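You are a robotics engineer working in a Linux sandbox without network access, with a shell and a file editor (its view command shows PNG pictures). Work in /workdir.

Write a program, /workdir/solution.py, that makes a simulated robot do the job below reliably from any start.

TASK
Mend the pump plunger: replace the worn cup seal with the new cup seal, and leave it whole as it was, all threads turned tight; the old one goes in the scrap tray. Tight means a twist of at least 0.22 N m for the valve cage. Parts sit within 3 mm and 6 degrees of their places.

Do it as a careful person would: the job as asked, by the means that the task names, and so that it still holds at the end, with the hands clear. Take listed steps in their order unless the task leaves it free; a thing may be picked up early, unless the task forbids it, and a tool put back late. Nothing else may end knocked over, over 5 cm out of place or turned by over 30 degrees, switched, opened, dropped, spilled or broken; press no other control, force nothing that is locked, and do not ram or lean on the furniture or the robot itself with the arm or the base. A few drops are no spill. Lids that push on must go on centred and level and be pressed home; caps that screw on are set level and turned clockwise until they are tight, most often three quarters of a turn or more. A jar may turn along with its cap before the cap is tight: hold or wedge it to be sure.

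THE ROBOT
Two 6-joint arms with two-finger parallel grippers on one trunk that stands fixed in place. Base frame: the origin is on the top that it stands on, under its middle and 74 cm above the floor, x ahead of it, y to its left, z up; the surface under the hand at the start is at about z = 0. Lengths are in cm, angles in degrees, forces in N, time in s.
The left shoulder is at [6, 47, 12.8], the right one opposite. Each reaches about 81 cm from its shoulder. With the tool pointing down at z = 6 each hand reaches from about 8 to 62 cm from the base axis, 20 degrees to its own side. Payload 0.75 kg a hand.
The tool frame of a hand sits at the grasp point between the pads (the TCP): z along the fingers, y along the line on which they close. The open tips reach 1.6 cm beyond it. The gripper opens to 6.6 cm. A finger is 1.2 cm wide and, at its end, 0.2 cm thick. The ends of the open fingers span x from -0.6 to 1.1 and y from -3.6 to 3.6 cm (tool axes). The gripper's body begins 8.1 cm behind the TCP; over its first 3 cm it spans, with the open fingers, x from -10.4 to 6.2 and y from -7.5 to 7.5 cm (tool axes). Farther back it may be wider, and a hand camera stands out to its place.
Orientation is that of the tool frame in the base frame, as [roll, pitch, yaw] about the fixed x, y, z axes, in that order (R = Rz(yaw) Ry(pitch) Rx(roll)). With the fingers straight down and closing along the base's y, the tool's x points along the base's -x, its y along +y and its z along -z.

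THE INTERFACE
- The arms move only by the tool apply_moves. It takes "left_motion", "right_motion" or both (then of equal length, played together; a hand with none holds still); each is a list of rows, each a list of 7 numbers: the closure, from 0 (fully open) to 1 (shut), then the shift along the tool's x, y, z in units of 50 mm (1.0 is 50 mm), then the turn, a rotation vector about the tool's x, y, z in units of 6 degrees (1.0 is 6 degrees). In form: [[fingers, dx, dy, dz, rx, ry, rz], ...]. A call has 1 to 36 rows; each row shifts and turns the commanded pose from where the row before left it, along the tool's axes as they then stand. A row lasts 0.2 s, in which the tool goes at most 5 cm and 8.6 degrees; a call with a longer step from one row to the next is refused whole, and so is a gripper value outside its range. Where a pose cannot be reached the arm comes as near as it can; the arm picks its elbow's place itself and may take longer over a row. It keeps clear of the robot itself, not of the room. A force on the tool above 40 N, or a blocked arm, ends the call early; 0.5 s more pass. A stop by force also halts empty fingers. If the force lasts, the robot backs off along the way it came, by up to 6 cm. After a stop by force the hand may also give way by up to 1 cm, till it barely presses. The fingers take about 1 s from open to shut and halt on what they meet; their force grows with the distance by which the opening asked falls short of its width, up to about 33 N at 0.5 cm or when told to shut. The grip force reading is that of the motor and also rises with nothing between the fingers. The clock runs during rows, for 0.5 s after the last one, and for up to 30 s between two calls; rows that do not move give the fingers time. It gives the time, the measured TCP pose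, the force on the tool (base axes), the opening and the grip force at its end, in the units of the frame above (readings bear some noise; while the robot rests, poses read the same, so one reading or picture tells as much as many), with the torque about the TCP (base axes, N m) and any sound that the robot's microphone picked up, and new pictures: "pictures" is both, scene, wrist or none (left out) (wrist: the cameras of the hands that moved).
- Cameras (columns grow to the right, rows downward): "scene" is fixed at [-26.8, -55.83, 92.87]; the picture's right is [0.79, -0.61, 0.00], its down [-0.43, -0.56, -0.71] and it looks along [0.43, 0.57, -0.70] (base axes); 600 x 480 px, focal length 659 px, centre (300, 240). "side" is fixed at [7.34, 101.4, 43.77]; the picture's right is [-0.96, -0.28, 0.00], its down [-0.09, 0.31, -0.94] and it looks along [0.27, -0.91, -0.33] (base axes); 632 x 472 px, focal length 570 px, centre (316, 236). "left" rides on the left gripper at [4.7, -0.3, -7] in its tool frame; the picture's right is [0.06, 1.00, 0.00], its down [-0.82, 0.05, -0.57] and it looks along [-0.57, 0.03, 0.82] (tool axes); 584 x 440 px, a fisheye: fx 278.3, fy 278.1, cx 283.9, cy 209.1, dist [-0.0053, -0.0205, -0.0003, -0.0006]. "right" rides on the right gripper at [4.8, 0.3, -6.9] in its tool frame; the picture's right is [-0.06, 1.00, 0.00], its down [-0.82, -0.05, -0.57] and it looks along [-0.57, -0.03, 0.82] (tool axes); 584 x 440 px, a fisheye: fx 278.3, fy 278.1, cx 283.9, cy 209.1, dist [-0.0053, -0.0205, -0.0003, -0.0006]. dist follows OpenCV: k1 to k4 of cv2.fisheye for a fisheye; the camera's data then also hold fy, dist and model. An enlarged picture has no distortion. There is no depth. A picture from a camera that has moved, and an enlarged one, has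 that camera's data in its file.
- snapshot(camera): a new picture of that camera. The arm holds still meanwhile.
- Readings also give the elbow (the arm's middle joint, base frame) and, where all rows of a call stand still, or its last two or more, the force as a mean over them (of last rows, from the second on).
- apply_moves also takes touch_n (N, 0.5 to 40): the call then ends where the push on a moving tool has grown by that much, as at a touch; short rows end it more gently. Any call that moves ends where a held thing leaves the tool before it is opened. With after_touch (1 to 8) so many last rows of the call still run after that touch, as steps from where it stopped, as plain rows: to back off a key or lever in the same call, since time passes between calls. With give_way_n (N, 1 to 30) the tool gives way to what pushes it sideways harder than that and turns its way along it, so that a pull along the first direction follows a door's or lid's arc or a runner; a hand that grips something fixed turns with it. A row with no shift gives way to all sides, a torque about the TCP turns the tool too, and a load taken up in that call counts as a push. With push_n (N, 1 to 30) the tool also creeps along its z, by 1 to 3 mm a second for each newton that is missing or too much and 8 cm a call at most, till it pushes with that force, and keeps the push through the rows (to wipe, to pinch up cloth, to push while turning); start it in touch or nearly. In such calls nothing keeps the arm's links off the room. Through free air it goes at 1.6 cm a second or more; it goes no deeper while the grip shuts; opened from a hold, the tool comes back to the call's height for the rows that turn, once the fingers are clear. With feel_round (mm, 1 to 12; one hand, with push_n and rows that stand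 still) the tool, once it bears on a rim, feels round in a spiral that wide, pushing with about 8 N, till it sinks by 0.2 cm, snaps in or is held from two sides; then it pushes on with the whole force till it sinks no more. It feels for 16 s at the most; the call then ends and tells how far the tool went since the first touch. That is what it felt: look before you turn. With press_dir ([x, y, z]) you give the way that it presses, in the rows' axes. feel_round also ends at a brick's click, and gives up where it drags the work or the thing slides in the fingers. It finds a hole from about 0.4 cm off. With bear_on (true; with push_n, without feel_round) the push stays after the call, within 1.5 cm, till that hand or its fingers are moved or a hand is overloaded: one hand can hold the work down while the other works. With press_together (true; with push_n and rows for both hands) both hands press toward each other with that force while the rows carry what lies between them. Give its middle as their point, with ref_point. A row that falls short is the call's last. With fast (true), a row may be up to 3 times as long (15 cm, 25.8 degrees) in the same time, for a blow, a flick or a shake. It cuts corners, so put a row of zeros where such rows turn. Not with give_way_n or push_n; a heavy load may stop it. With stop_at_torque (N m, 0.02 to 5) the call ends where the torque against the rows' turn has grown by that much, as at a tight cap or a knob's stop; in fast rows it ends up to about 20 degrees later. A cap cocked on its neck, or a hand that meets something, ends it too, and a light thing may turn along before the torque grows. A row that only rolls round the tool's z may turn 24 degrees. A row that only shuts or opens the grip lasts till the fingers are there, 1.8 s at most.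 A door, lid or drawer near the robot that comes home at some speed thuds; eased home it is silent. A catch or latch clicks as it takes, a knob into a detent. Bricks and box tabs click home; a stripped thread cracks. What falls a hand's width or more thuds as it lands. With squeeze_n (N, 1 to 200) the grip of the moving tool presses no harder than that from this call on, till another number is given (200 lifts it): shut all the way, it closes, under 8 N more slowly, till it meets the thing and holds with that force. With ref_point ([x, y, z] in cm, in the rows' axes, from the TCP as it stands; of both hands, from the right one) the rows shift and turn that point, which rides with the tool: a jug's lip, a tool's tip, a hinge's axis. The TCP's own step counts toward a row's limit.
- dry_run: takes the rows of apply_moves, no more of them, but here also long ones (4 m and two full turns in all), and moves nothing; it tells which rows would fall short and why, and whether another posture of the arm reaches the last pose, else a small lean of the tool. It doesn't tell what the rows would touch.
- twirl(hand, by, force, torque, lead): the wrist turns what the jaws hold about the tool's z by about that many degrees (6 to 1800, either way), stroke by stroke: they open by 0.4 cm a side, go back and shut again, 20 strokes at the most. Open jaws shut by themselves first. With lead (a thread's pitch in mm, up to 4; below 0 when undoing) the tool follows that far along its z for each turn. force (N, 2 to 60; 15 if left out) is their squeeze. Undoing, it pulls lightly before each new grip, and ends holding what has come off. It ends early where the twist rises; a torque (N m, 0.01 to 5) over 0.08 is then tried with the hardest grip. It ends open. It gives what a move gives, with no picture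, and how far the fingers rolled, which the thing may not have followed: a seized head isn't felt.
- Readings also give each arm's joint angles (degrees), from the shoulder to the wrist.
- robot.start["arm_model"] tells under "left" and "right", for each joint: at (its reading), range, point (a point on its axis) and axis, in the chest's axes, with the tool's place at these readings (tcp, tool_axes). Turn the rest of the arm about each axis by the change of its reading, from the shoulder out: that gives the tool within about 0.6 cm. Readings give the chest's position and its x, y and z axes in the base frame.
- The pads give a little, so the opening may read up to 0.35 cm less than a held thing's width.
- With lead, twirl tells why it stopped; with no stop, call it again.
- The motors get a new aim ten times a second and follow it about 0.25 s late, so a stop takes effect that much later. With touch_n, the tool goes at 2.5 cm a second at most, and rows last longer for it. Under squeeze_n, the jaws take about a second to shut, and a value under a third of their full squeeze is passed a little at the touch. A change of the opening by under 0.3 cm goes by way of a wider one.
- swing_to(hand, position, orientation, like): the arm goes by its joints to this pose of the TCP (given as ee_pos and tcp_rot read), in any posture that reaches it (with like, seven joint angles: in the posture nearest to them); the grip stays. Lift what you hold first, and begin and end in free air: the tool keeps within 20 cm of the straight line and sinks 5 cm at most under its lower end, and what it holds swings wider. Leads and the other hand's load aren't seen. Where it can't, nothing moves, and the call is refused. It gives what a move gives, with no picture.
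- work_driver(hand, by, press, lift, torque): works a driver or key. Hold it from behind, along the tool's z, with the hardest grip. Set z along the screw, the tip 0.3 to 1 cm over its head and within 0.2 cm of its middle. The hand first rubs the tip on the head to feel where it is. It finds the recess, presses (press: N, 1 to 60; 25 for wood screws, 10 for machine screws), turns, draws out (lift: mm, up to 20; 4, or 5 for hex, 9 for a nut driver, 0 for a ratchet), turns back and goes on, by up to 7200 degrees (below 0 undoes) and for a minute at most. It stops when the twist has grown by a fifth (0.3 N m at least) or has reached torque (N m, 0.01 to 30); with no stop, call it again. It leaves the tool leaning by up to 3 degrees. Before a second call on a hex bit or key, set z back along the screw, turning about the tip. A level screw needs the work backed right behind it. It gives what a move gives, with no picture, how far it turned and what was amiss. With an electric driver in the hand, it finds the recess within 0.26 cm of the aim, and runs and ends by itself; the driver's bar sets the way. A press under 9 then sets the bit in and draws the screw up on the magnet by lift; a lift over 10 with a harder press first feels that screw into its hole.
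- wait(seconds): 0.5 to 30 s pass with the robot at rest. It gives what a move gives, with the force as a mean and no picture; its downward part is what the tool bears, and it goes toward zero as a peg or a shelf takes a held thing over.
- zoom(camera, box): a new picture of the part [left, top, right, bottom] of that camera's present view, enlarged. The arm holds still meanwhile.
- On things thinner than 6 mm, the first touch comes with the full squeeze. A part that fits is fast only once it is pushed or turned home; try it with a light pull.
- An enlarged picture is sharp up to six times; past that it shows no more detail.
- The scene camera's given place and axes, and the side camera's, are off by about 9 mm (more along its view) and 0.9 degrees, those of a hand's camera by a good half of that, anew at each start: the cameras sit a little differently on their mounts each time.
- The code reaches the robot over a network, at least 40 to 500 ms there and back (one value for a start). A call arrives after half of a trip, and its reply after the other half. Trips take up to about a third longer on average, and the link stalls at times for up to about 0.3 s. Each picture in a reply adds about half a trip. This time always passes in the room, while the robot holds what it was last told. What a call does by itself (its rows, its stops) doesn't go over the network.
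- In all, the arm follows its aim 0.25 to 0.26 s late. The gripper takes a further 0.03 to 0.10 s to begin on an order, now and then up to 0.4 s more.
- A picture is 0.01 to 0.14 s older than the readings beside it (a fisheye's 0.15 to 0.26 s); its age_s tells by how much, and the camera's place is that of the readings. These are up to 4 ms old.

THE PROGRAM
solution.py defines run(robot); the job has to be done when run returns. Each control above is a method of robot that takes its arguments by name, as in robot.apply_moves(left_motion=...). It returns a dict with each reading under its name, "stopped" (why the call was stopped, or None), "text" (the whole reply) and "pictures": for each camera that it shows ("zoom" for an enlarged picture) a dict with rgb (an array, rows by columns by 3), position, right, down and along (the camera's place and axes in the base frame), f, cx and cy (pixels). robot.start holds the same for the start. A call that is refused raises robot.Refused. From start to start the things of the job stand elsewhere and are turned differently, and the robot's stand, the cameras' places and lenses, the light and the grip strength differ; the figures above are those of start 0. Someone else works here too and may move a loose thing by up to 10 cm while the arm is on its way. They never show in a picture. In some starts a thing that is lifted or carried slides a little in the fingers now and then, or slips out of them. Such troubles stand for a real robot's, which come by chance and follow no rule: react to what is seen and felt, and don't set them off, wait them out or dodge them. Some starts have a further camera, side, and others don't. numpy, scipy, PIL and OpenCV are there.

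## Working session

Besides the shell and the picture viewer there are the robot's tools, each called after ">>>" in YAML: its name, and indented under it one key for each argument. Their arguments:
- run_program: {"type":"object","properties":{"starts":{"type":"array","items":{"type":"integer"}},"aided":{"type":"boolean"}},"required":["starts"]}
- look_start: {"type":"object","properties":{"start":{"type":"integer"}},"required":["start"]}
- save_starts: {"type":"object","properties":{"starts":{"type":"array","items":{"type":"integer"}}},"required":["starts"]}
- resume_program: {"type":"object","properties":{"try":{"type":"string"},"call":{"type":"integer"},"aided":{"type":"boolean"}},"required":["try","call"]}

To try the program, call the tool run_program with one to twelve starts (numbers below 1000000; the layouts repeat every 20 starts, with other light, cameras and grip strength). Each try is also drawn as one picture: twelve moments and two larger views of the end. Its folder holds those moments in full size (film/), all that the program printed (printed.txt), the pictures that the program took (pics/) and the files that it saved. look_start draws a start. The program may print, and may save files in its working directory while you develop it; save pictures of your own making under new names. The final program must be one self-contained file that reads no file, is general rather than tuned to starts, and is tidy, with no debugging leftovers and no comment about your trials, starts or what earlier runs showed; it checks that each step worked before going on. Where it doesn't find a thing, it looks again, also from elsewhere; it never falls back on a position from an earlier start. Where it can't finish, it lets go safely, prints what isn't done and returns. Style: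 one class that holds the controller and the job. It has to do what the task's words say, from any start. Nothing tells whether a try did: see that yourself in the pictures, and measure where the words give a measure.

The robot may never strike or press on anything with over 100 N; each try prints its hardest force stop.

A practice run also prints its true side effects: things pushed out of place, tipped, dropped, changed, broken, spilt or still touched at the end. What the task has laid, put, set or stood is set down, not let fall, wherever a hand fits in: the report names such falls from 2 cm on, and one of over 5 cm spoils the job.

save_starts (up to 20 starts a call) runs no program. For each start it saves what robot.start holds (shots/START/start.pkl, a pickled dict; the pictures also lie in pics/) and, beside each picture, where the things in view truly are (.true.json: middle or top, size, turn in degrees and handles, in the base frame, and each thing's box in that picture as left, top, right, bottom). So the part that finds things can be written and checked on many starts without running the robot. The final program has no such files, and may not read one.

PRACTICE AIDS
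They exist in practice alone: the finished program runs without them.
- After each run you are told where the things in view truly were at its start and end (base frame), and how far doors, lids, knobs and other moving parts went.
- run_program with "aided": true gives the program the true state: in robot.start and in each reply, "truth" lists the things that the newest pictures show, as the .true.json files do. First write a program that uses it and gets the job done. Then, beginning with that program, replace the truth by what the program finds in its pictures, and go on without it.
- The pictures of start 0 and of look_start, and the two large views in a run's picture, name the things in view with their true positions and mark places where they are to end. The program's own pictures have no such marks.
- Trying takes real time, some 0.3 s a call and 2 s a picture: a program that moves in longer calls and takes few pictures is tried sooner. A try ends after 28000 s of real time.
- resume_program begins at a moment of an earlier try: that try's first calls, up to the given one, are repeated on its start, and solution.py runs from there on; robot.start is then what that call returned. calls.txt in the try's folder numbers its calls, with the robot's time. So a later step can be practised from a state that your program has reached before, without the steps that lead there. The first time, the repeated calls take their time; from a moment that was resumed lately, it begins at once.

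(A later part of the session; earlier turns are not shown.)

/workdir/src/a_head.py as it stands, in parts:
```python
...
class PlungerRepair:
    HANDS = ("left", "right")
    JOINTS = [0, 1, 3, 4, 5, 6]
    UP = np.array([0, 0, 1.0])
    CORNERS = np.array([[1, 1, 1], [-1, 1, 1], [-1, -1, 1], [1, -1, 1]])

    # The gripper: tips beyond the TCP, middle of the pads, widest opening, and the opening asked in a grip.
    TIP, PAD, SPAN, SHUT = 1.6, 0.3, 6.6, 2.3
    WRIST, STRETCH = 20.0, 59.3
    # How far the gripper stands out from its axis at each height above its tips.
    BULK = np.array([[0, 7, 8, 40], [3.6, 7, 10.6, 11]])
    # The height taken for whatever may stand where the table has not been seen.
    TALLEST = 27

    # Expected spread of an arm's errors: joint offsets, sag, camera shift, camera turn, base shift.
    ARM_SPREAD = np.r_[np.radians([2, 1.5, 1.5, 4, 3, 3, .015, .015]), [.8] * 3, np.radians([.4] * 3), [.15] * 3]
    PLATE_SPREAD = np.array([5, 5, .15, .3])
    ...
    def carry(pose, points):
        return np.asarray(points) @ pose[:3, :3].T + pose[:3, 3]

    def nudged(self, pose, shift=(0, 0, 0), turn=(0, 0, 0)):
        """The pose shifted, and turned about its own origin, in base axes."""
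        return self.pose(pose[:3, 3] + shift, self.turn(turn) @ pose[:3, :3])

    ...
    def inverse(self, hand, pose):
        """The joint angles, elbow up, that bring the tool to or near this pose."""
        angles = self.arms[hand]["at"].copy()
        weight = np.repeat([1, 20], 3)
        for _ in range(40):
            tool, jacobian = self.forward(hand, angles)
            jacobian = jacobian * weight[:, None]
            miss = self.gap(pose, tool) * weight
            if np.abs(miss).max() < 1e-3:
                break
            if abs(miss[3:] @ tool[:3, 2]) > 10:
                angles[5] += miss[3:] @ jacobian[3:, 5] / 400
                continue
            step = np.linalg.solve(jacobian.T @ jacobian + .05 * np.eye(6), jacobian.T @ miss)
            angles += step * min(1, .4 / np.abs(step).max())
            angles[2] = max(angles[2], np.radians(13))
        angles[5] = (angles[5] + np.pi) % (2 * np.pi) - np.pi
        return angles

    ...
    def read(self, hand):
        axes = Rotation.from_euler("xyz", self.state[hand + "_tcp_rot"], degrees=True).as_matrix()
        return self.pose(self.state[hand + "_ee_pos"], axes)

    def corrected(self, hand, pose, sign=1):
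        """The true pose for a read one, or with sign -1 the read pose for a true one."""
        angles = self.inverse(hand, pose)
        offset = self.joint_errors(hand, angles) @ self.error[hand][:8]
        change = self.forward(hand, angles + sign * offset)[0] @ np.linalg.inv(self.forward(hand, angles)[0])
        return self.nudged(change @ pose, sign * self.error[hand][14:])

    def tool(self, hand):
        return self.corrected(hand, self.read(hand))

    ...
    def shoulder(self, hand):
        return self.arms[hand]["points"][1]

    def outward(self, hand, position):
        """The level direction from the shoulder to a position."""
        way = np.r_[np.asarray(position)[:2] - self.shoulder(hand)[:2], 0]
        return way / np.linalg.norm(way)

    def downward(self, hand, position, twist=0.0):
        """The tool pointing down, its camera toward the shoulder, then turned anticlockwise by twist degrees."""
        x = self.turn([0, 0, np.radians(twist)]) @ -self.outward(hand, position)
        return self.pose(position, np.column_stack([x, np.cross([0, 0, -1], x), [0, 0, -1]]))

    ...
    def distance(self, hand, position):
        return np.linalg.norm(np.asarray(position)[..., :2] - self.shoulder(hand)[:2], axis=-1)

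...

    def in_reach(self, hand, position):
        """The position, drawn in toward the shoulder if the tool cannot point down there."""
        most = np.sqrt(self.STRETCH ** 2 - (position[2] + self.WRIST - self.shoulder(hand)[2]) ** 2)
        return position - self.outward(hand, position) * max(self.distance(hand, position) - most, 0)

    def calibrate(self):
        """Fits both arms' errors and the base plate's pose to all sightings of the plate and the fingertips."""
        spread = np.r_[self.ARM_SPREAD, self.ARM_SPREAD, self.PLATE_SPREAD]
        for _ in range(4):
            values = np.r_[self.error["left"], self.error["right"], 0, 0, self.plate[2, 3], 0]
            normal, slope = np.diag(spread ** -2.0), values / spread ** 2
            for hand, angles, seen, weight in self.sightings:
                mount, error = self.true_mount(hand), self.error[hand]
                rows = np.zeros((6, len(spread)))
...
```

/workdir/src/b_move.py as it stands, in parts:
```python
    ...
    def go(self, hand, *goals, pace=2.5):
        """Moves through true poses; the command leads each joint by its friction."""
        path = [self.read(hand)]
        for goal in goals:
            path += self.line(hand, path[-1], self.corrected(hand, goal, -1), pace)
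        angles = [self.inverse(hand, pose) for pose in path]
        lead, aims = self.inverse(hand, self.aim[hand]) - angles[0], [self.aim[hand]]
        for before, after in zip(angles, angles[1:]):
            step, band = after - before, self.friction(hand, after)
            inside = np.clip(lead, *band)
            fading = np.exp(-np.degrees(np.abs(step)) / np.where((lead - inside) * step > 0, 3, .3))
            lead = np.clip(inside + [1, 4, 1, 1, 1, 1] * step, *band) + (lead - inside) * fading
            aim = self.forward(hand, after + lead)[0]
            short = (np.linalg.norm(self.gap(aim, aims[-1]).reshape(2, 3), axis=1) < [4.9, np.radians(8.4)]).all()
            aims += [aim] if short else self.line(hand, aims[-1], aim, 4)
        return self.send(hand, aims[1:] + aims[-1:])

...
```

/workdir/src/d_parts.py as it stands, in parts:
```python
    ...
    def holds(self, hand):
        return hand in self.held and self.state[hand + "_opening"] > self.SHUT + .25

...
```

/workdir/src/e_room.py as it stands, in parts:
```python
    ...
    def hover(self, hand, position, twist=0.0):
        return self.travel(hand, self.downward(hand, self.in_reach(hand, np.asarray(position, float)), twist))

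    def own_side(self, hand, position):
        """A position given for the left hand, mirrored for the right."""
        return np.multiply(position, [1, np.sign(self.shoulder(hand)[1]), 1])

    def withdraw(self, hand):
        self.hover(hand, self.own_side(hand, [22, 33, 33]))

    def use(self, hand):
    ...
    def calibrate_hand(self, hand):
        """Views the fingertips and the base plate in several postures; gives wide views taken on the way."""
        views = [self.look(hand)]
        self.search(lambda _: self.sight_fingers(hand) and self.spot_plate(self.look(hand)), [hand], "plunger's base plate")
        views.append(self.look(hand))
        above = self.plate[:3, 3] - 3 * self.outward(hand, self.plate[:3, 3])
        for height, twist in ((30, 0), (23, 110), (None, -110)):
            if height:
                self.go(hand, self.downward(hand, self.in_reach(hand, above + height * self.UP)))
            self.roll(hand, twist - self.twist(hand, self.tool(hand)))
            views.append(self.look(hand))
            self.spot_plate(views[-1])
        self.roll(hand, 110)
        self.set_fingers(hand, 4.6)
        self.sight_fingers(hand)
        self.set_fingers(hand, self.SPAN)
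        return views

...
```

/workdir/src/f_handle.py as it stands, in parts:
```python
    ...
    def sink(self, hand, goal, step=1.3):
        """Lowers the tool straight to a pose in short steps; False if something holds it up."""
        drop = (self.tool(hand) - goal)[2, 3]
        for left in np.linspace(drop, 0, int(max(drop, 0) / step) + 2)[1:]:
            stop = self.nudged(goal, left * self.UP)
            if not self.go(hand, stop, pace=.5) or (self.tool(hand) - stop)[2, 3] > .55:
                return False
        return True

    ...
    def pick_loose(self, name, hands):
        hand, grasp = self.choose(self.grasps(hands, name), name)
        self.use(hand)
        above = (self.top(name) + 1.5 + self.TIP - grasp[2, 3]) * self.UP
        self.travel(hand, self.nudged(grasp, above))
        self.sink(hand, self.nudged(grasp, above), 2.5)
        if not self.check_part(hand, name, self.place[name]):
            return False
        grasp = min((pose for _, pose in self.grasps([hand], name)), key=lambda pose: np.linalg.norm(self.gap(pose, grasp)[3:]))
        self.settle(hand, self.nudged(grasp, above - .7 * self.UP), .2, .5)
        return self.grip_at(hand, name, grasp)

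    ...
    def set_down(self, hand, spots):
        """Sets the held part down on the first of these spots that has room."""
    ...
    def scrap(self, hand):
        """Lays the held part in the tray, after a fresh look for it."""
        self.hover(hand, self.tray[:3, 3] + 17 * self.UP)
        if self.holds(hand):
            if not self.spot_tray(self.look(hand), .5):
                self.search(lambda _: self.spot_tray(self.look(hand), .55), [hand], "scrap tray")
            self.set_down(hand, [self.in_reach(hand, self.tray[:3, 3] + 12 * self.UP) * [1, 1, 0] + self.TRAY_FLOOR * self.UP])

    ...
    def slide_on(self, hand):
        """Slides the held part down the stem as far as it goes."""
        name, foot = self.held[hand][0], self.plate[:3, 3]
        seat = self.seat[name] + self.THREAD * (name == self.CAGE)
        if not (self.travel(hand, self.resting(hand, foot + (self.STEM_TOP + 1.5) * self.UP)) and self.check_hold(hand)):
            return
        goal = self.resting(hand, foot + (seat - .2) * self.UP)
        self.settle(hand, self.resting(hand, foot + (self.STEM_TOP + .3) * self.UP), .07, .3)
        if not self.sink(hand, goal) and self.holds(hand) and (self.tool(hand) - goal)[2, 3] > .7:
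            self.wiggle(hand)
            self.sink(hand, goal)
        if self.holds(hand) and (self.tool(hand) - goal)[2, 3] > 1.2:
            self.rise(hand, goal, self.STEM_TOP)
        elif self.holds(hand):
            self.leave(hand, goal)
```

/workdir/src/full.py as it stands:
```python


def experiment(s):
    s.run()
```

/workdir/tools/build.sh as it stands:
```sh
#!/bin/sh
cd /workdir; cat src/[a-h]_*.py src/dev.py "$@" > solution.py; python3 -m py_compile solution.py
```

```bash
cd /workdir; python3 - <<'E'
a=open('src/a_head.py').read()
a=a.replace(a[a.index("    def in_reach(self"):a.index("    def calibrate(self")],'''    def in_reach(self, hand, pose, spare=.9):
        """The pose, drawn in toward the shoulder if the wrist cannot get out that far."""
        wrist = self.carry(pose, -self.WRIST * self.UP)
        most = np.sqrt((self.STRETCH - spare) ** 2 - (wrist - self.shoulder(hand))[2] ** 2)
        return self.nudged(pose, -self.outward(hand, wrist) * max(self.distance(hand, wrist) - most, 0))

''')
a=a.replace("WRIST, STRETCH = 20.0, 59.3","WRIST, STRETCH = 20.0, 60.2")
a=a.replace('''        angles = self.arms[hand]["at"].copy()
''','''        angles, pose = self.arms[hand]["at"].copy(), self.in_reach(hand, pose, 0)
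''')
open('src/a_head.py','w').write(a)
b=open('src/b_move.py').read()
b=b.replace("self.corrected(hand, goal, -1), pace)","self.corrected(hand, self.in_reach(hand, goal), -1), pace)")
open('src/b_move.py','w').write(b)
e=open('src/e_room.py').read()
e=e.replace("self.downward(hand, self.in_reach(hand, np.asarray(position, float)), twist)","self.in_reach(hand, self.downward(hand, position, twist))")
e=e.replace("self.downward(hand, self.in_reach(hand, above + height * self.UP))","self.downward(hand, above + height * self.UP)")
e=e.replace('''        self.hover(hand, self.own_side(hand, [22, 33, 33]))
''','''        if not any(self.hover(hand, self.own_side(hand, [22, 33, 33])) for _ in range(3)):
            raise RuntimeError(f"the {hand} arm is held up")
''')
open('src/e_room.py','w').write(e)
f=open('src/f_handle.py').read()
f=f.replace('''            self.set_down(hand, [self.in_reach(hand, self.tray[:3, 3] + 12 * self.UP) * [1, 1, 0] + self.TRAY_FLOOR * self.UP])''','''            self.set_down(hand, [self.tray[:3, 3] + self.TRAY_FLOOR * self.UP])''')
f=f.replace('''        seat = self.seat[name] + self.THREAD * (name == self.CAGE)
''','''        seat = self.seat[name] + (self.THREAD - .1 if name == self.CAGE else .15)
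''').replace("foot + (seat - .2) * self.UP","foot + seat * self.UP").replace("[2, 3] > .7:\n            self.wiggle","[2, 3] > .55:\n            self.wiggle").replace("[2, 3] > 1.2:","[2, 3] > 1:")
f=f.replace("if not self.sink(hand, goal) and self.holds(hand) and (self.tool(hand) - goal)[2, 3] > .55:","if not self.sink(hand, goal) and self.holds(hand):")
f=f.replace("above - .7 * self.UP), .2, .5)","above - .7 * self.UP), .35, 1)")
open('src/f_handle.py','w').write(f)
E
grep -n "in_reach" src/[a-h]_*.py | cut -c1-140; tools/build.sh src/full.py
```

```text
src/a_head.py:126:        angles, pose = self.arms[hand]["at"].copy(), self.in_reach(hand, pose, 0)
src/a_head.py:194:    def in_reach(self, hand, pose, spare=.9):
src/b_move.py:42:            path += self.line(hand, path[-1], self.corrected(hand, self.in_reach(hand, goal), -1), pace)
src/e_room.py:67:        return self.travel(hand, self.in_reach(hand, self.downward(hand, position, twist)))
```

>>> run_program:
  starts: [0,1,2,3,4,5,6,7,13,15,17,18]
  aided: true

```text
start 0: the program ran to its end; ended at 694 s after 405 calls; force stops 0; side effects: none; picture: runs/010_start0/film.png
truly, at the start (base frame, cm): cup seal middle [21.4, 27.6, 0.7], turned 76.0 degrees; seal spacer middle [30.5, 5.0, 5.5], turned -90.0 degrees; cup seal middle [30.5, 5.0, 7.5], turned -90.0 degrees; pressure ring middle [30.5, 5.0, 8.2], turned -90.0 degrees; valve cage middle [30.5, 5.0, 12.7], turned -90.0 degrees; worn cup seal middle [30.5, 5.0, 4.5], turned -90.0 degrees; scrap top [19.2, -11.8, 0.4], turned -83.0 degrees
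truly, at the end (base frame, cm): cup seal middle [30.5, 5.0, 4.5], turned 76.0 degrees; seal spacer middle [30.5, 4.9, 5.5], turned -86.0 degrees; cup seal middle [30.4, 5.0, 7.5], turned -88.0 degrees; pressure ring middle [30.5, 5.0, 8.2], turned -88.0 degrees; valve cage middle [30.5, 5.0, 12.7], turned 136.0 degrees; worn cup seal middle [19.1, -11.9, 1.1], turned -138.0 degrees; scrap top [19.2, -11.8, 0.4], turned -83.0 degrees; scrap tray middle [19.2, -11.8, 1.4], turned -83.0 degrees
The plunger is whole and tight with its new seal; the worn one lies in the scrap tray.

start 1: the program ran to its end; ended at 567 s after 387 calls; force stops 0; side effects: none; picture: runs/010_start1/film.png
truly, at the start (base frame, cm): cup seal middle [8.7, 18.8, 0.7], turned -58.0 degrees; seal spacer middle [20.5, 5.0, 5.5], turned -90.0 degrees; cup seal middle [20.5, 5.0, 7.5], turned -90.0 degrees; pressure ring middle [20.5, 5.0, 8.2], turned -90.0 degrees; valve cage middle [20.5, 5.0, 12.7], turned -90.0 degrees; worn cup seal middle [20.5, 5.0, 4.5], turned -90.0 degrees; scrap top [26.7, -21.1, 0.4], turned -116.0 degrees; pump plunger leaflet middle [47.4, 28.4, 13.3], turned -73.0 degrees; scrap tray middle [26.7, -21.1, 1.4], turned -116.0 degrees; pump cylinder middle [58.0, -31.0, 3.4], turned -82.0 degrees
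truly, at the end (base frame, cm): cup seal middle [20.4, 5.0, 4.5], turned -39.0 degrees; seal spacer middle [20.5, 5.0, 5.5], turned -86.0 degrees; cup seal middle [20.5, 5.0, 7.5], turned -83.0 degrees; pressure ring middle [20.5, 5.0, 8.2], turned -87.0 degrees; valve cage middle [20.5, 5.0, 12.7], turned 123.0 degrees; worn cup seal middle [26.6, -21.3, 1.1], turned -171.0 degrees; scrap top [26.7, -21.1, 0.4], turned -116.0 degrees; scrap tray middle [26.7, -21.1, 1.4], turned -116.0 degrees; pump plunger leaflet middle [47.4, 28.4, 13.3], turned -73.0 degrees
The plunger is whole and tight with its new seal; the worn one lies in the scrap tray.

start 2: the program ran to its end; ended at 643 s after 385 calls; force stops 0; side effects: none; picture: runs/010_start2/film.png
truly, at the start (base frame, cm): cup seal middle [9.8, 11.2, 0.7], turned -51.0 degrees; seal spacer middle [25.5, 5.0, 5.5], turned -90.0 degrees; cup seal middle [25.5, 5.0, 7.5], turned -90.0 degrees; pressure ring middle [25.5, 5.0, 8.2], turned -90.0 degrees; valve cage middle [25.5, 5.0, 12.7], turned -90.0 degrees; worn cup seal middle [25.5, 5.0, 4.5], turned -90.0 degrees; scrap top [16.4, -19.7, 0.4], turned -85.0 degrees; scrap tray middle [16.4, -19.7, 1.4], turned -85.0 degrees; pump plunger leaflet middle [55.4, 32.1, 13.3], turned -84.0 degrees
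truly, at the end (base frame, cm): cup seal middle [25.5, 5.0, 4.5], turned -41.0 degrees; seal spacer middle [25.5, 5.0, 5.5], turned -99.0 degrees; cup seal middle [25.5, 5.0, 7.5], turned -98.0 degrees; pressure ring middle [25.4, 5.0, 8.2], turned -96.0 degrees; valve cage middle [25.5, 5.0, 12.7], turned 128.0 degrees; worn cup seal middle [16.5, -19.8, 1.1], turned -154.0 degrees; scrap top [16.4, -19.7, 0.4], turned -85.0 degrees; scrap tray middle [16.4, -19.7, 1.4], turned -85.0 degrees; pump plunger leaflet middle [55.4, 32.1, 13.3], turned -84.0 degrees
The plunger is whole and tight with its new seal; the worn one lies in the scrap tray.

start 3: the program ran to its end; ended at 641 s after 396 calls; force stops 0; side effects: none; picture: runs/010_start3/film.png
truly, at the start (base frame, cm): cup seal middle [21.5, 25.5, 0.7], turned 168.0 degrees; seal spacer middle [30.5, 5.0, 5.5], turned -90.0 degrees; cup seal middle [30.5, 5.0, 7.5], turned -90.0 degrees; pressure ring middle [30.5, 5.0, 8.2], turned -90.0 degrees; valve cage middle [30.5, 5.0, 12.7], turned -90.0 degrees; worn cup seal middle [30.5, 5.0, 4.5], turned -90.0 degrees; scrap top [25.8, -19.2, 0.4], turned -84.0 degrees; pump plunger leaflet middle [58.9, 25.6, 13.3], turned -110.0 degrees; scrap tray middle [25.8, -19.2, 1.4], turned -84.0 degrees
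truly, at the end (base frame, cm): cup seal middle [30.6, 5.0, 4.5], turned 158.0 degrees; seal spacer middle [30.5, 5.1, 5.5], turned -91.0 degrees; cup seal middle [30.5, 5.1, 7.5], turned -92.0 degrees; pressure ring middle [30.6, 5.0, 8.2], turned -90.0 degrees; valve cage middle [30.5, 5.0, 12.7], turned 133.0 degrees; worn cup seal middle [25.8, -19.2, 1.1], turned -156.0 degrees; scrap top [25.8, -19.2, 0.4], turned -84.0 degrees; scrap tray middle [25.8, -19.2, 1.4], turned -84.0 degrees
The plunger is whole and tight with its new seal; the worn one lies in the scrap tray.

start 4: the program ran to its end; ended at 689 s after 390 calls; force stops 0; side effects: none; picture: runs/010_start4/film.png
truly, at the start (base frame, cm): cup seal middle [18.7, 9.4, 0.7], turned -36.0 degrees; seal spacer middle [30.5, 10.0, 5.5], turned -90.0 degrees; cup seal middle [30.5, 10.0, 7.5], turned -90.0 degrees; pressure ring middle [30.5, 10.0, 8.2], turned -90.0 degrees; valve cage middle [30.5, 10.0, 12.7], turned -90.0 degrees; worn cup seal middle [30.5, 10.0, 4.5], turned -90.0 degrees; scrap top [32.6, -16.1, 0.4], turned -92.0 degrees; scrap tray middle [32.6, -16.1, 1.4], turned -92.0 degrees
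truly, at the end (base frame, cm): cup seal middle [30.5, 10.0, 4.5], turned -5.0 degrees; seal spacer middle [30.5, 10.1, 5.5], turned -88.0 degrees; cup seal middle [30.4, 10.0, 7.5], turned -91.0 degrees; pressure ring middle [30.5, 10.0, 8.2], turned -87.0 degrees; valve cage middle [30.5, 10.0, 12.7], turned 138.0 degrees; worn cup seal middle [32.6, -16.3, 1.1], turned -174.0 degrees; scrap top [32.7, -15.9, 0.4], turned -92.0 degrees; scrap tray middle [32.7, -15.9, 1.4], turned -92.0 degrees
The plunger is whole and tight with its new seal; the worn one lies in the scrap tray.

start 5: the program ran to its end; ended at 504 s after 356 calls; force stops 0; side effects: none; picture: runs/010_start5/film.png
truly, at the start (base frame, cm): cup seal middle [41.6, -3.8, 0.7], turned 123.0 degrees; seal spacer middle [30.5, -5.0, 5.5], turned -90.0 degrees; cup seal middle [30.5, -5.0, 7.5], turned -90.0 degrees; pressure ring middle [30.5, -5.0, 8.2], turned -90.0 degrees; valve cage middle [30.5, -5.0, 12.7], turned -90.0 degrees; worn cup seal middle [30.5, -5.0, 4.5], turned -90.0 degrees; scrap top [40.6, -22.3, 0.4], turned -51.0 degrees; scrap tray middle [40.6, -22.3, 1.4], turned -51.0 degrees; pump plunger leaflet middle [56.2, 29.1, 13.3], turned -109.0 degrees
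truly, at the end (base frame, cm): cup seal middle [30.4, -5.0, 4.5], turned 128.0 degrees; seal spacer middle [30.5, -4.9, 5.5], turned -95.0 degrees; cup seal middle [30.5, -5.0, 7.5], turned -93.0 degrees; pressure ring middle [30.4, -4.9, 8.2], turned -95.0 degrees; valve cage middle [30.5, -5.0, 12.7], turned 132.0 degrees; worn cup seal middle [40.5, -22.1, 1.1], turned -115.0 degrees; scrap top [40.6, -22.3, 0.4], turned -51.0 degrees; scrap tray middle [40.6, -22.3, 1.4], turned -51.0 degrees; pump plunger leaflet middle [56.2, 29.1, 13.3], turned -109.0 degrees
The plunger is whole and tight with its new seal; the worn one lies in the scrap tray.

start 6: the program ran to its end; ended at 605 s after 429 calls; force stops 0; side effects: none; picture: runs/010_start6/film.png
truly, at the start (base frame, cm): cup seal middle [16.3, 20.0, 0.7], turned 112.0 degrees; seal spacer middle [15.5, -5.0, 5.5], turned -90.0 degrees; cup seal middle [15.5, -5.0, 7.5], turned -90.0 degrees; pressure ring middle [15.5, -5.0, 8.2], turned -90.0 degrees; valve cage middle [15.5, -5.0, 12.7], turned -90.0 degrees; worn cup seal middle [15.5, -5.0, 4.5], turned -90.0 degrees; scrap top [6.1, -25.0, 0.4], turned -75.0 degrees; pump cylinder middle [53.0, -41.0, 3.4], turned -82.0 degrees; pump plunger leaflet middle [47.8, 20.1, 13.3], turned -102.0 degrees; scrap tray middle [6.1, -25.0, 1.4], turned -75.0 degrees
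truly, at the end (base frame, cm): cup seal middle [15.4, -5.0, 4.5], turned 124.0 degrees; seal spacer middle [15.5, -5.0, 5.5], turned -95.0 degrees; cup seal middle [15.5, -5.1, 7.5], turned -89.0 degrees; pressure ring middle [15.5, -5.1, 8.2], turned -84.0 degrees; valve cage middle [15.5, -5.0, 12.7], turned 150.0 degrees; worn cup seal middle [6.2, -24.9, 1.1], turned -123.0 degrees; scrap top [6.1, -24.9, 0.4], turned -74.0 degrees; pump plunger leaflet middle [47.8, 20.1, 13.3], turned -102.0 degrees; scrap tray middle [6.1, -24.9, 1.4], turned -74.0 degrees; pump cylinder middle [53.0, -41.0, 3.4], turned -82.0 degrees
The plunger is whole and tight with its new seal; the worn one lies in the scrap tray.

start 7: the program ran to its end; ended at 595 s after 404 calls; force stops 0; side effects: none; picture: runs/010_start7/film.png
truly, at the start (base frame, cm): cup seal middle [16.2, 26.1, 0.7], turned 25.0 degrees; seal spacer middle [30.5, 10.0, 5.5], turned -90.0 degrees; cup seal middle [30.5, 10.0, 7.5], turned -90.0 degrees; pressure ring middle [30.5, 10.0, 8.2], turned -90.0 degrees; valve cage middle [30.5, 10.0, 12.7], turned -90.0 degrees; worn cup seal middle [30.5, 10.0, 4.5], turned -90.0 degrees; scrap top [42.1, -9.1, 0.4], turned -92.0 degrees; pump plunger leaflet middle [62.2, 37.2, 13.3], turned -87.0 degrees
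truly, at the end (base frame, cm): cup seal middle [30.5, 10.0, 4.5], turned 43.0 degrees; seal spacer middle [30.4, 10.1, 5.5], turned -71.0 degrees; cup seal middle [30.5, 9.9, 7.5], turned -86.0 degrees; pressure ring middle [30.5, 10.0, 8.2], turned -87.0 degrees; valve cage middle [30.5, 10.0, 12.7], turned 138.0 degrees; worn cup seal middle [41.9, -8.8, 1.1], turned -134.0 degrees; scrap top [42.1, -8.7, 0.4], turned -92.0 degrees
The plunger is whole and tight with its new seal; the worn one lies in the scrap tray.

start 13: the program ran to its end; ended at 734 s after 396 calls; force stops 0; side effects: none; picture: runs/010_start13/film.png
truly, at the start (base frame, cm): cup seal middle [10.0, 17.3, 0.7], turned 78.0 degrees; seal spacer middle [30.5, -5.0, 5.5], turned -90.0 degrees; cup seal middle [30.5, -5.0, 7.5], turned -90.0 degrees; pressure ring middle [30.5, -5.0, 8.2], turned -90.0 degrees; valve cage middle [30.5, -5.0, 12.7], turned -90.0 degrees; worn cup seal middle [30.5, -5.0, 4.5], turned -90.0 degrees; scrap top [42.8, -13.4, 0.4], turned -120.0 degrees; scrap tray middle [42.8, -13.4, 1.4], turned -120.0 degrees; pump plunger leaflet middle [59.9, 29.8, 13.3], turned -92.0 degrees
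truly, at the end (base frame, cm): cup seal middle [30.6, -4.9, 4.5], turned 44.0 degrees; seal spacer middle [30.5, -5.0, 5.5], turned -92.0 degrees; cup seal middle [30.5, -4.9, 7.5], turned -99.0 degrees; pressure ring middle [30.5, -5.0, 8.2], turned -93.0 degrees; valve cage middle [30.5, -5.0, 12.7], turned 132.0 degrees; worn cup seal middle [43.0, -13.0, 1.1], turned -153.0 degrees; scrap top [42.9, -12.9, 0.4], turned -120.0 degrees; scrap tray middle [42.9, -12.9, 1.4], turned -120.0 degrees
The plunger is whole and tight with its new seal; the worn one lies in the scrap tray.

start 15: the program ran to its end; ended at 560 s after 381 calls; force stops 0; side effects: none; picture: runs/010_start15/film.png
truly, at the start (base frame, cm): cup seal middle [26.5, 24.6, 0.7], turned 20.0 degrees; seal spacer middle [25.5, 0.0, 5.5], turned -90.0 degrees; cup seal middle [25.5, 0.0, 7.5], turned -90.0 degrees; pressure ring middle [25.5, 0.0, 8.2], turned -90.0 degrees; valve cage middle [25.5, 0.0, 12.7], turned -90.0 degrees; worn cup seal middle [25.5, 0.0, 4.5], turned -90.0 degrees; scrap top [36.3, -21.1, 0.4], turned -65.0 degrees; scrap tray middle [36.3, -21.1, 1.4], turned -65.0 degrees; pump plunger leaflet middle [52.3, 19.2, 13.3], turned -75.0 degrees
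truly, at the end (base frame, cm): cup seal middle [25.5, 0.0, 4.5], turned -32.0 degrees; seal spacer middle [25.5, 0.0, 5.5], turned -80.0 degrees; cup seal middle [25.5, 0.0, 7.5], turned -96.0 degrees; pressure ring middle [25.5, 0.1, 8.2], turned -99.0 degrees; valve cage middle [25.5, 0.0, 12.7], turned 142.0 degrees; worn cup seal middle [36.2, -20.9, 1.1], turned -116.0 degrees; scrap top [36.1, -20.9, 0.4], turned -65.0 degrees; scrap tray middle [36.1, -20.9, 1.4], turned -65.0 degrees; pump plunger leaflet middle [52.3, 19.2, 13.3], turned -75.0 degrees
The plunger is whole and tight with its new seal; the worn one lies in the scrap tray.

start 17: the program ran to its end; ended at 679 s after 439 calls; force stops 0; side effects: none; picture: runs/010_start17/film.png
truly, at the start (base frame, cm): cup seal middle [40.5, -3.6, 0.7], turned 92.0 degrees; seal spacer middle [30.5, 5.0, 5.5], turned -90.0 degrees; cup seal middle [30.5, 5.0, 7.5], turned -90.0 degrees; pressure ring middle [30.5, 5.0, 8.2], turned -90.0 degrees; valve cage middle [30.5, 5.0, 12.7], turned -90.0 degrees; worn cup seal middle [30.5, 5.0, 4.5], turned -90.0 degrees; scrap top [30.5, -20.3, 0.4], turned -110.0 degrees; scrap tray middle [30.5, -20.3, 1.4], turned -110.0 degrees
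truly, at the end (base frame, cm): cup seal middle [30.5, 5.0, 4.5], turned 151.0 degrees; seal spacer middle [30.4, 5.0, 5.5], turned -91.0 degrees; cup seal middle [30.5, 5.0, 7.5], turned -94.0 degrees; pressure ring middle [30.4, 5.0, 8.2], turned -90.0 degrees; valve cage middle [30.5, 5.0, 12.7], turned 133.0 degrees; worn cup seal middle [30.3, -20.7, 1.1], turned -177.0 degrees; scrap top [30.4, -20.5, 0.4], turned -110.0 degrees; scrap tray middle [30.4, -20.5, 1.4], turned -110.0 degrees
The plunger is whole and tight with its new seal; the worn one lies in the scrap tray.

start 18: the program ran to its end; ended at 558 s after 391 calls; force stops 0; side effects: none; picture: runs/010_start18/film.png
truly, at the start (base frame, cm): cup seal middle [45.8, 12.6, 0.7], turned -156.0 degrees; seal spacer middle [30.5, 10.0, 5.5], turned -90.0 degrees; cup seal middle [30.5, 10.0, 7.5], turned -90.0 degrees; pressure ring middle [30.5, 10.0, 8.2], turned -90.0 degrees; valve cage middle [30.5, 10.0, 12.7], turned -90.0 degrees; worn cup seal middle [30.5, 10.0, 4.5], turned -90.0 degrees; scrap top [22.9, -15.5, 0.4], turned -65.0 degrees
truly, at the end (base frame, cm): cup seal middle [30.5, 10.0, 4.5], turned -177.0 degrees; seal spacer middle [30.5, 10.0, 5.5], turned -86.0 degrees; cup seal middle [30.5, 10.0, 7.5], turned -89.0 degrees; pressure ring middle [30.5, 10.0, 8.2], turned -87.0 degrees; valve cage middle [30.5, 10.0, 12.7], turned 138.0 degrees; worn cup seal middle [22.9, -15.4, 1.1], turned -134.0 degrees; scrap top [22.9, -15.4, 0.4], turned -65.0 degrees; scrap tray middle [22.9, -15.4, 1.4], turned -65.0 degrees
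The plunger is whole and tight with its new seal; the worn one lies in the scrap tray.
```

```bash
cd /workdir && ls && wc -l src/* && cat tools/build.sh tools/lg.sh && ls runs
```

```text
__pycache__
pics
runs
shots
solution.py
src
start0
tools
  231 src/a_head.py
   73 src/b_move.py
  277 src/c_see.py
  136 src/d_parts.py
   94 src/dev.py
  152 src/e_room.py
   37 src/exp1.py
   70 src/exp2.py
   86 src/exp3.py
   11 src/exp4.py
  195 src/f_handle.py
    4 src/full.py
  145 src/g_job.py
 1511 total
#!/bin/sh
cd /workdir; cat src/[a-h]_*.py src/dev.py "$@" > solution.py; python3 -m py_compile solution.py
#!/bin/sh
# usage: lg.sh RUN [from to]
awk -F'[# ]' -v a=${2:-0} -v b=${3:-99999} '/^#/{n=$2} n>=a && n<=b' /workdir/runs/$1/log.txt
002_start0
003_start0
004_start14
004_start15
004_start7
004_start9
005_start0
005_start13
006_start0
006_start13
007_start0
007_start1
007_start13
007_start2
007_start3
007_start4
007_start6
007_start8
008_start13
009_start0
009_start8
010_start0
010_start1
010_start13
010_start15
010_start17
010_start18
010_start2
010_start3
010_start4
010_start5
010_start6
010_start7
```

```bash
cd /workdir && cat src/a_head.py src/b_move.py
```

```text
"""Replaces the worn cup seal of the pump plunger. Lengths are in cm."""
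import cv2
import numpy as np
from scipy.ndimage import gaussian_filter, gaussian_filter1d, maximum_filter
from scipy.spatial.distance import cdist
from scipy.spatial.transform import Rotation


class PlungerRepair:
    HANDS = ("left", "right")
    JOINTS = [0, 1, 3, 4, 5, 6]
    UP = np.array([0, 0, 1.0])
    CORNERS = np.array([[1, 1, 1], [-1, 1, 1], [-1, -1, 1], [1, -1, 1]])

    # The gripper: tips beyond the TCP, middle of the pads, widest opening, and the opening asked in a grip.
    TIP, PAD, SPAN, SHUT = 1.6, 0.3, 6.6, 2.3
    WRIST, STRETCH = 20.0, 60.2
    # How far the gripper stands out from its axis at each height above its tips.
    BULK = np.array([[0, 7, 8, 40], [3.6, 7, 10.6, 11]])
    # The height taken for whatever may stand where the table has not been seen.
    TALLEST = 27

    # Expected spread of an arm's errors: joint offsets, sag, camera shift, camera turn, base shift.
    ARM_SPREAD = np.r_[np.radians([2, 1.5, 1.5, 4, 3, 3, .015, .015]), [.8] * 3, np.radians([.4] * 3), [.15] * 3]
    PLATE_SPREAD = np.array([5, 5, .15, .3])

    # Lightness, yellowness and greenness of each material, measured from the table's.
    COLOURS = {"wood": (0, 0, 0), "brass": (-.6, .46, .33), "grey": (-.2, -.42, -.12), "blue": (-.9, -1.5, -.2),
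               "brown": (-.9, .03, -.18), "red": (-.9, .5, -.95), "green": (-.8, -.48, .44), "black": (-1.7, -.26, -.08)}

    # Each part: its section (radius, height), the corners of it that show as edges, its colour,
    # its width between the jaws, and the height above its foot of the fingertips or, in a leaning grip, of the pads.
    SEAL = {"section": [(1.18, .1), (2.42, 0), (2.525, 1.4), (2, .49), (1.18, .49)], "edges": [0, 1, 2, 4],
            "colour": "blue", "width": 5.02, "tips": .35, "waist": 1.0}
    PARTS = {
        "new seal": SEAL,
        "sound seal": SEAL,
        "worn seal": dict(SEAL, colour="brown"),
        "spacer": {"section": [(1.15, .17), (1.9, 0), (1.9, 1.58), (2.3, 1.58), (2.3, 2.6), (1.155, 2.6)],
                   "edges": [0, 1, 3, 4, 5], "colour": "brass", "width": 4.6, "tips": 1.4, "waist": 2.0},
        "pressure ring": {"section": [(1.15, .16), (1.9, 0), (1.9, 2), (1.15, 1.84)],
                          "edges": [0, 1, 2, 3], "colour": "grey", "width": 3.8, "tips": 1.25, "waist": 1.0},
        "valve cage": {"section": [(1.1, .1), (1.9, 0), (1.9, 1.4), (1.15, 1.4), (1.15, 4.35), (1.9, 4.35), (1.9, 4.95),
                                   (1.45, 4.95), (1.45, 7.1), (.6, 7.1), (.6, 4.35), (1.1, 4.35)],
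                       "edges": [1, 2, 5, 6, 9], "colour": "brass", "width": 2.92, "tips": 5.5, "waist": 6.2}}
    CAGE = "valve cage"
    SEATS = (3.8, 4.2, 6.8, 7.2, 9.2)
    STEM_TOP, CAGE_TOP, HEX = 12.0, 16.3, 1.7
    THREAD, PITCH = 0.8, 0.2
    PLATE, TRAY, TRAY_FLOOR = np.array([4.484, 6.488, .66]), np.array([6.5, 5.0, 2.8]), 0.4
    # The twist to be read at the wrist, whose own friction shows in it, for a cage tight beyond 0.22 N m.
    TIGHT = 0.42

    def __init__(self, robot):
        self.robot = robot
        self.state = robot.start
        self.arms = {h: self.build_arm(h) for h in self.HANDS}
        self.aim = {h: self.read(h) for h in self.HANDS}
        self.grip = {h: 0.0 for h in self.HANDS}
        self.error = {h: np.zeros(17) for h in self.HANDS}
        self.mount = {h: np.linalg.inv(self.read(h)) @ self.camera_pose(robot.start["pictures"][h]) for h in self.HANDS}
        self.wood = {}
        self.sightings = []
        self.skyline = np.full(self.grid(0).shape[:2], self.TALLEST, np.uint8)
        self.plate = self.tray = self.pose()
        self.seat = {}
        self.place = {}
        self.held = {}
        self.working = None
        self.doing = "looking over the table"

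    # ---- geometry ----

    @staticmethod
    def turn(vector):
        return cv2.Rodrigues(np.asarray(vector, float))[0]

    @staticmethod
    def turn_vector(matrix):
        return Rotation.from_matrix(matrix).as_rotvec()

    @staticmethod
    def pose(position=(0, 0, 0), axes=np.eye(3)):
        pose = np.eye(4)
        pose[:3, :3], pose[:3, 3] = axes, position
        return pose

    @staticmethod
    def carry(pose, points):
        return np.asarray(points) @ pose[:3, :3].T + pose[:3, 3]

    def nudged(self, pose, shift=(0, 0, 0), turn=(0, 0, 0)):
        """The pose shifted, and turned about its own origin, in base axes."""
        return self.pose(pose[:3, 3] + shift, self.turn(turn) @ pose[:3, :3])

    def gap(self, goal, pose):
        """The shift and turn, in base axes, that take pose to goal."""
        return np.r_[goal[:3, 3] - pose[:3, 3], self.turn_vector(goal[:3, :3] @ pose[:3, :3].T)]

    # ---- arm model ----

    def build_arm(self, hand):
        model = self.robot.start["arm_model"][hand]
        chest = self.pose(self.robot.start["chest position"], np.transpose(self.robot.start["chest axes"]))
        axes = np.array(model["axis"])[self.JOINTS] @ chest[:3, :3].T
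        tool = Rotation.from_matrix(np.transpose(model["tool_axes"])).as_matrix()
        return {"at": np.radians(model["at"])[self.JOINTS],
                "range": np.radians(model["range"])[self.JOINTS],
                "points": self.carry(chest, np.array(model["point"])[self.JOINTS]),
                "axes": axes / np.linalg.norm(axes, axis=1)[:, None],
                "tool": chest @ self.pose(model["tcp"], tool)}

    def forward(self, hand, angles):
        """The tool's pose at these joint angles, and its Jacobian."""
        arm, chain, axes, points = self.arms[hand], np.eye(4), [], []
        for axis, point, angle in zip(arm["axes"], arm["points"], angles - arm["at"]):
            axes.append(chain[:3, :3] @ axis)
            points.append(self.carry(chain, point))
            turn = self.turn(axis * angle)
            chain = chain @ self.pose(point - turn @ point, turn)
        tool = chain @ arm["tool"]
        return tool, np.vstack([np.cross(axes, tool[:3, 3] - points).T, np.transpose(axes)])

    def inverse(self, hand, pose):
        """The joint angles, elbow up, that bring the tool to or near this pose."""
        angles, pose = self.arms[hand]["at"].copy(), self.in_reach(hand, pose, 0)
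        weight = np.repeat([1, 20], 3)
        for _ in range(40):
            tool, jacobian = self.forward(hand, angles)
            jacobian = jacobian * weight[:, None]
            miss = self.gap(pose, tool) * weight
            if np.abs(miss).max() < 1e-3:
                break
            if abs(miss[3:] @ tool[:3, 2]) > 10:
                angles[5] += miss[3:] @ jacobian[3:, 5] / 400
                continue
            step = np.linalg.solve(jacobian.T @ jacobian + .05 * np.eye(6), jacobian.T @ miss)
            angles += step * min(1, .4 / np.abs(step).max())
            angles[2] = max(angles[2], np.radians(13))
        angles[5] = (angles[5] + np.pi) % (2 * np.pi) - np.pi
        return angles

    def joint_errors(self, hand, angles):
        """How the offsets and the sag under the arm's weight show in each joint (6 x 8)."""
        levers = self.forward(hand, angles)[1][2]
        sag = np.zeros((6, 2))
        sag[1, 0], sag[2, 1] = levers[1] + 45, levers[2] + 29
        return np.hstack([np.eye(6), sag])

    def read(self, hand):
        axes = Rotation.from_euler("xyz", self.state[hand + "_tcp_rot"], degrees=True).as_matrix()
        return self.pose(self.state[hand + "_ee_pos"], axes)

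    def corrected(self, hand, pose, sign=1):
        """The true pose for a read one, or with sign -1 the read pose for a true one."""
        angles = self.inverse(hand, pose)
        offset = self.joint_errors(hand, angles) @ self.error[hand][:8]
        change = self.forward(hand, angles + sign * offset)[0] @ np.linalg.inv(self.forward(hand, angles)[0])
        return self.nudged(change @ pose, sign * self.error[hand][14:])

    def tool(self, hand):
        return self.corrected(hand, self.read(hand))

    def true_mount(self, hand):
        return self.nudged(self.mount[hand], self.error[hand][8:11], self.error[hand][11:14])

    def shoulder(self, hand):
        return self.arms[hand]["points"][1]

    def outward(self, hand, position):
        """The level direction from the shoulder to a position."""
        way = np.r_[np.asarray(position)[:2] - self.shoulder(hand)[:2], 0]
        return way / np.linalg.norm(way)

    def downward(self, hand, position, twist=0.0):
        """The tool pointing down, its camera toward the shoulder, then turned anticlockwise by twist degrees."""
        x = self.turn([0, 0, np.radians(twist)]) @ -self.outward(hand, position)
        return self.pose(position, np.column_stack([x, np.cross([0, 0, -1], x), [0, 0, -1]]))

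    def twist(self, hand, pose):
        """A pose's turn about the vertical, in degrees, as downward() takes it."""
        back = -self.outward(hand, pose[:3, 3])
        return np.degrees(np.arctan2(np.cross(back, pose[:3, 0])[2], back @ pose[:3, 0]))

    def distance(self, hand, position):
        return np.linalg.norm(np.asarray(position)[..., :2] - self.shoulder(hand)[:2], axis=-1)

    def nearest(self, position):
        return min(self.HANDS, key=lambda hand: self.distance(hand, position))

    def other(self, hand):
        return self.HANDS[hand == "left"]

    def in_reach(self, hand, pose, spare=.9):
        """The pose, drawn in toward the shoulder if the wrist cannot get out that far."""
        wrist = self.carry(pose, -self.WRIST * self.UP)
        most = np.sqrt((self.STRETCH - spare) ** 2 - (wrist - self.shoulder(hand))[2] ** 2)
        return self.nudged(pose, -self.outward(hand, wrist) * max(self.distance(hand, wrist) - most, 0))

    def calibrate(self):
        """Fits both arms' errors and the base plate's pose to all sightings of the plate and the fingertips."""
        spread = np.r_[self.ARM_SPREAD, self.ARM_SPREAD, self.PLATE_SPREAD]
        for _ in range(4):
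            values = np.r_[self.error["left"], self.error["right"], 0, 0, self.plate[2, 3], 0]
            normal, slope = np.diag(spread ** -2.0), values / spread ** 2
            for hand, angles, seen, weight in self.sightings:
                mount, error = self.true_mount(hand), self.error[hand]
                rows = np.zeros((6, len(spread)))
                own = rows[:, 17 * self.HANDS.index(hand):][:, :17]
                tool = expected = np.eye(4)
                if angles is not None:
                    errors = self.joint_errors(hand, angles)
                    tool, jacobian = self.forward(hand, angles + errors @ error[:8])
                    expected = self.nudged(self.plate, -error[14:])
                found = tool @ mount @ seen
                if angles is not None:
                    jacobian[:3] += np.cross(jacobian[3:].T, found[:3, 3] - tool[:3, 3]).T
                    own[:, :8], own[:3, 14:] = jacobian @ errors, np.eye(3)
                    rows[[0, 1, 2, 5], [34, 35, 36, 37]] = -1
                own[:3, 8:11] = own[3:, 11:14] = tool[:3, :3]
                own[:3, 11:14] = np.cross(tool[:3, :3].T, found[:3, 3] - (tool @ mount)[:3, 3]).T
                miss = self.gap(found, expected)
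                trust = weight / (1 + miss @ weight @ miss / 400) ** .5
                normal += rows.T @ trust @ rows
                slope += rows.T @ trust @ miss
            step = -np.linalg.solve(normal, slope)
            self.error = {"left": self.error["left"] + step[:17], "right": self.error["right"] + step[17:34]}
            self.plate = self.nudged(self.plate, step[34:37], [0, 0, step[37]])
            if np.abs(step / spread).max() < .02:
                break


    # ---- motion ----

    def row(self, hand, aim):
        """The row that takes the commanded pose to aim."""
        step = np.linalg.inv(self.aim[hand]) @ aim
        self.aim[hand] = aim
        return [float(v) for v in (self.grip[hand], *step[:3, 3] / 5, *np.degrees(self.turn_vector(step[:3, :3])) / 6)]

    def send(self, hand, aims, **options):
        """Plays commanded poses, one a row; False if the robot stopped early."""
        for first in range(0, len(aims), 36):
            rows = [self.row(hand, aim) for aim in aims[first:first + 36]]
            self.state = self.robot.apply_moves(**{hand + "_motion": rows}, **options)
            if self.state["stopped"]:
                self.aim[hand] = self.read(hand)
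                return False
        return True

    def line(self, hand, start, end, pace):
        """Poses on a straight line, pace cm a row, the wrist turning within its range."""
        first, last = self.inverse(hand, start), self.inverse(hand, end)

        def axes(part):
            return self.forward(hand, first + (last - first) * part)[0][:3, :3]

        swing = 6 * max(np.linalg.norm(self.turn_vector(axes(k / 6).T @ axes((k + 1) / 6))) for k in range(6))
        count = int(max(np.linalg.norm(end[:3, 3] - start[:3, 3]) / pace, np.degrees(swing) / 7)) + 1
        rest = np.array([self.turn_vector(start[:3, :3] @ axes(0).T), self.turn_vector(end[:3, :3] @ axes(1).T)])
        return [self.pose(start[:3, 3] * (1 - part) + end[:3, 3] * part, self.turn([1 - part, part] @ rest) @ axes(part))
                for part in np.arange(1, count + 1) / count]

    def friction(self, hand, angles):
        """By how much each joint's command must lead to move it down or up its scale."""
        lever = -self.forward(hand, angles)[1][2, 1]
        return np.radians([[-.1, -.55 - .022 * lever, -.35, -.1, -.2, -.1], [.05, .25, .25, .15, .15, .1]])

    def go(self, hand, *goals, pace=2.5):
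        """Moves through true poses; the command leads each joint by its friction."""
        path = [self.read(hand)]
        for goal in goals:
            path += self.line(hand, path[-1], self.corrected(hand, self.in_reach(hand, goal), -1), pace)
        angles = [self.inverse(hand, pose) for pose in path]
        lead, aims = self.inverse(hand, self.aim[hand]) - angles[0], [self.aim[hand]]
        for before, after in zip(angles, angles[1:]):
            step, band = after - before, self.friction(hand, after)
            inside = np.clip(lead, *band)
            fading = np.exp(-np.degrees(np.abs(step)) / np.where((lead - inside) * step > 0, 3, .3))
            lead = np.clip(inside + [1, 4, 1, 1, 1, 1] * step, *band) + (lead - inside) * fading
            aim = self.forward(hand, after + lead)[0]
            short = (np.linalg.norm(self.gap(aim, aims[-1]).reshape(2, 3), axis=1) < [4.9, np.radians(8.4)]).all()
            aims += [aim] if short else self.line(hand, aims[-1], aim, 4)
        return self.send(hand, aims[1:] + aims[-1:])

    def settle(self, hand, goal, across=.1, along=.2, tries=6):
        """Works the tool through the joints' friction to a true pose."""
        for _ in range(tries):
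            lack = self.gap(goal, self.tool(hand))
            if np.hypot(*lack[:2]) < across and abs(lack[2]) < along and np.degrees(np.linalg.norm(lack[3:])) < 1.2:
                return True
            self.go(hand, goal, pace=1.0)
        return False

    def roll(self, hand, degrees, rise=0.0, pace=23.0, **options):
        """Turns the tool about its own axis, anticlockwise as seen from behind it."""
        count = int(abs(degrees) / pace) + 1
        start = self.aim[hand]
        return self.send(hand, [start @ self.pose([0, 0, -rise * part], self.turn([0, 0, -np.radians(degrees) * part]))
                                for part in np.arange(1, count + 1) / count], **options)

    def set_fingers(self, hand, opening, **options):
        self.grip[hand] = float(np.clip(1 - opening / self.SPAN, 0, 1))
        return self.send(hand, [self.aim[hand]] * 2, **options)
```

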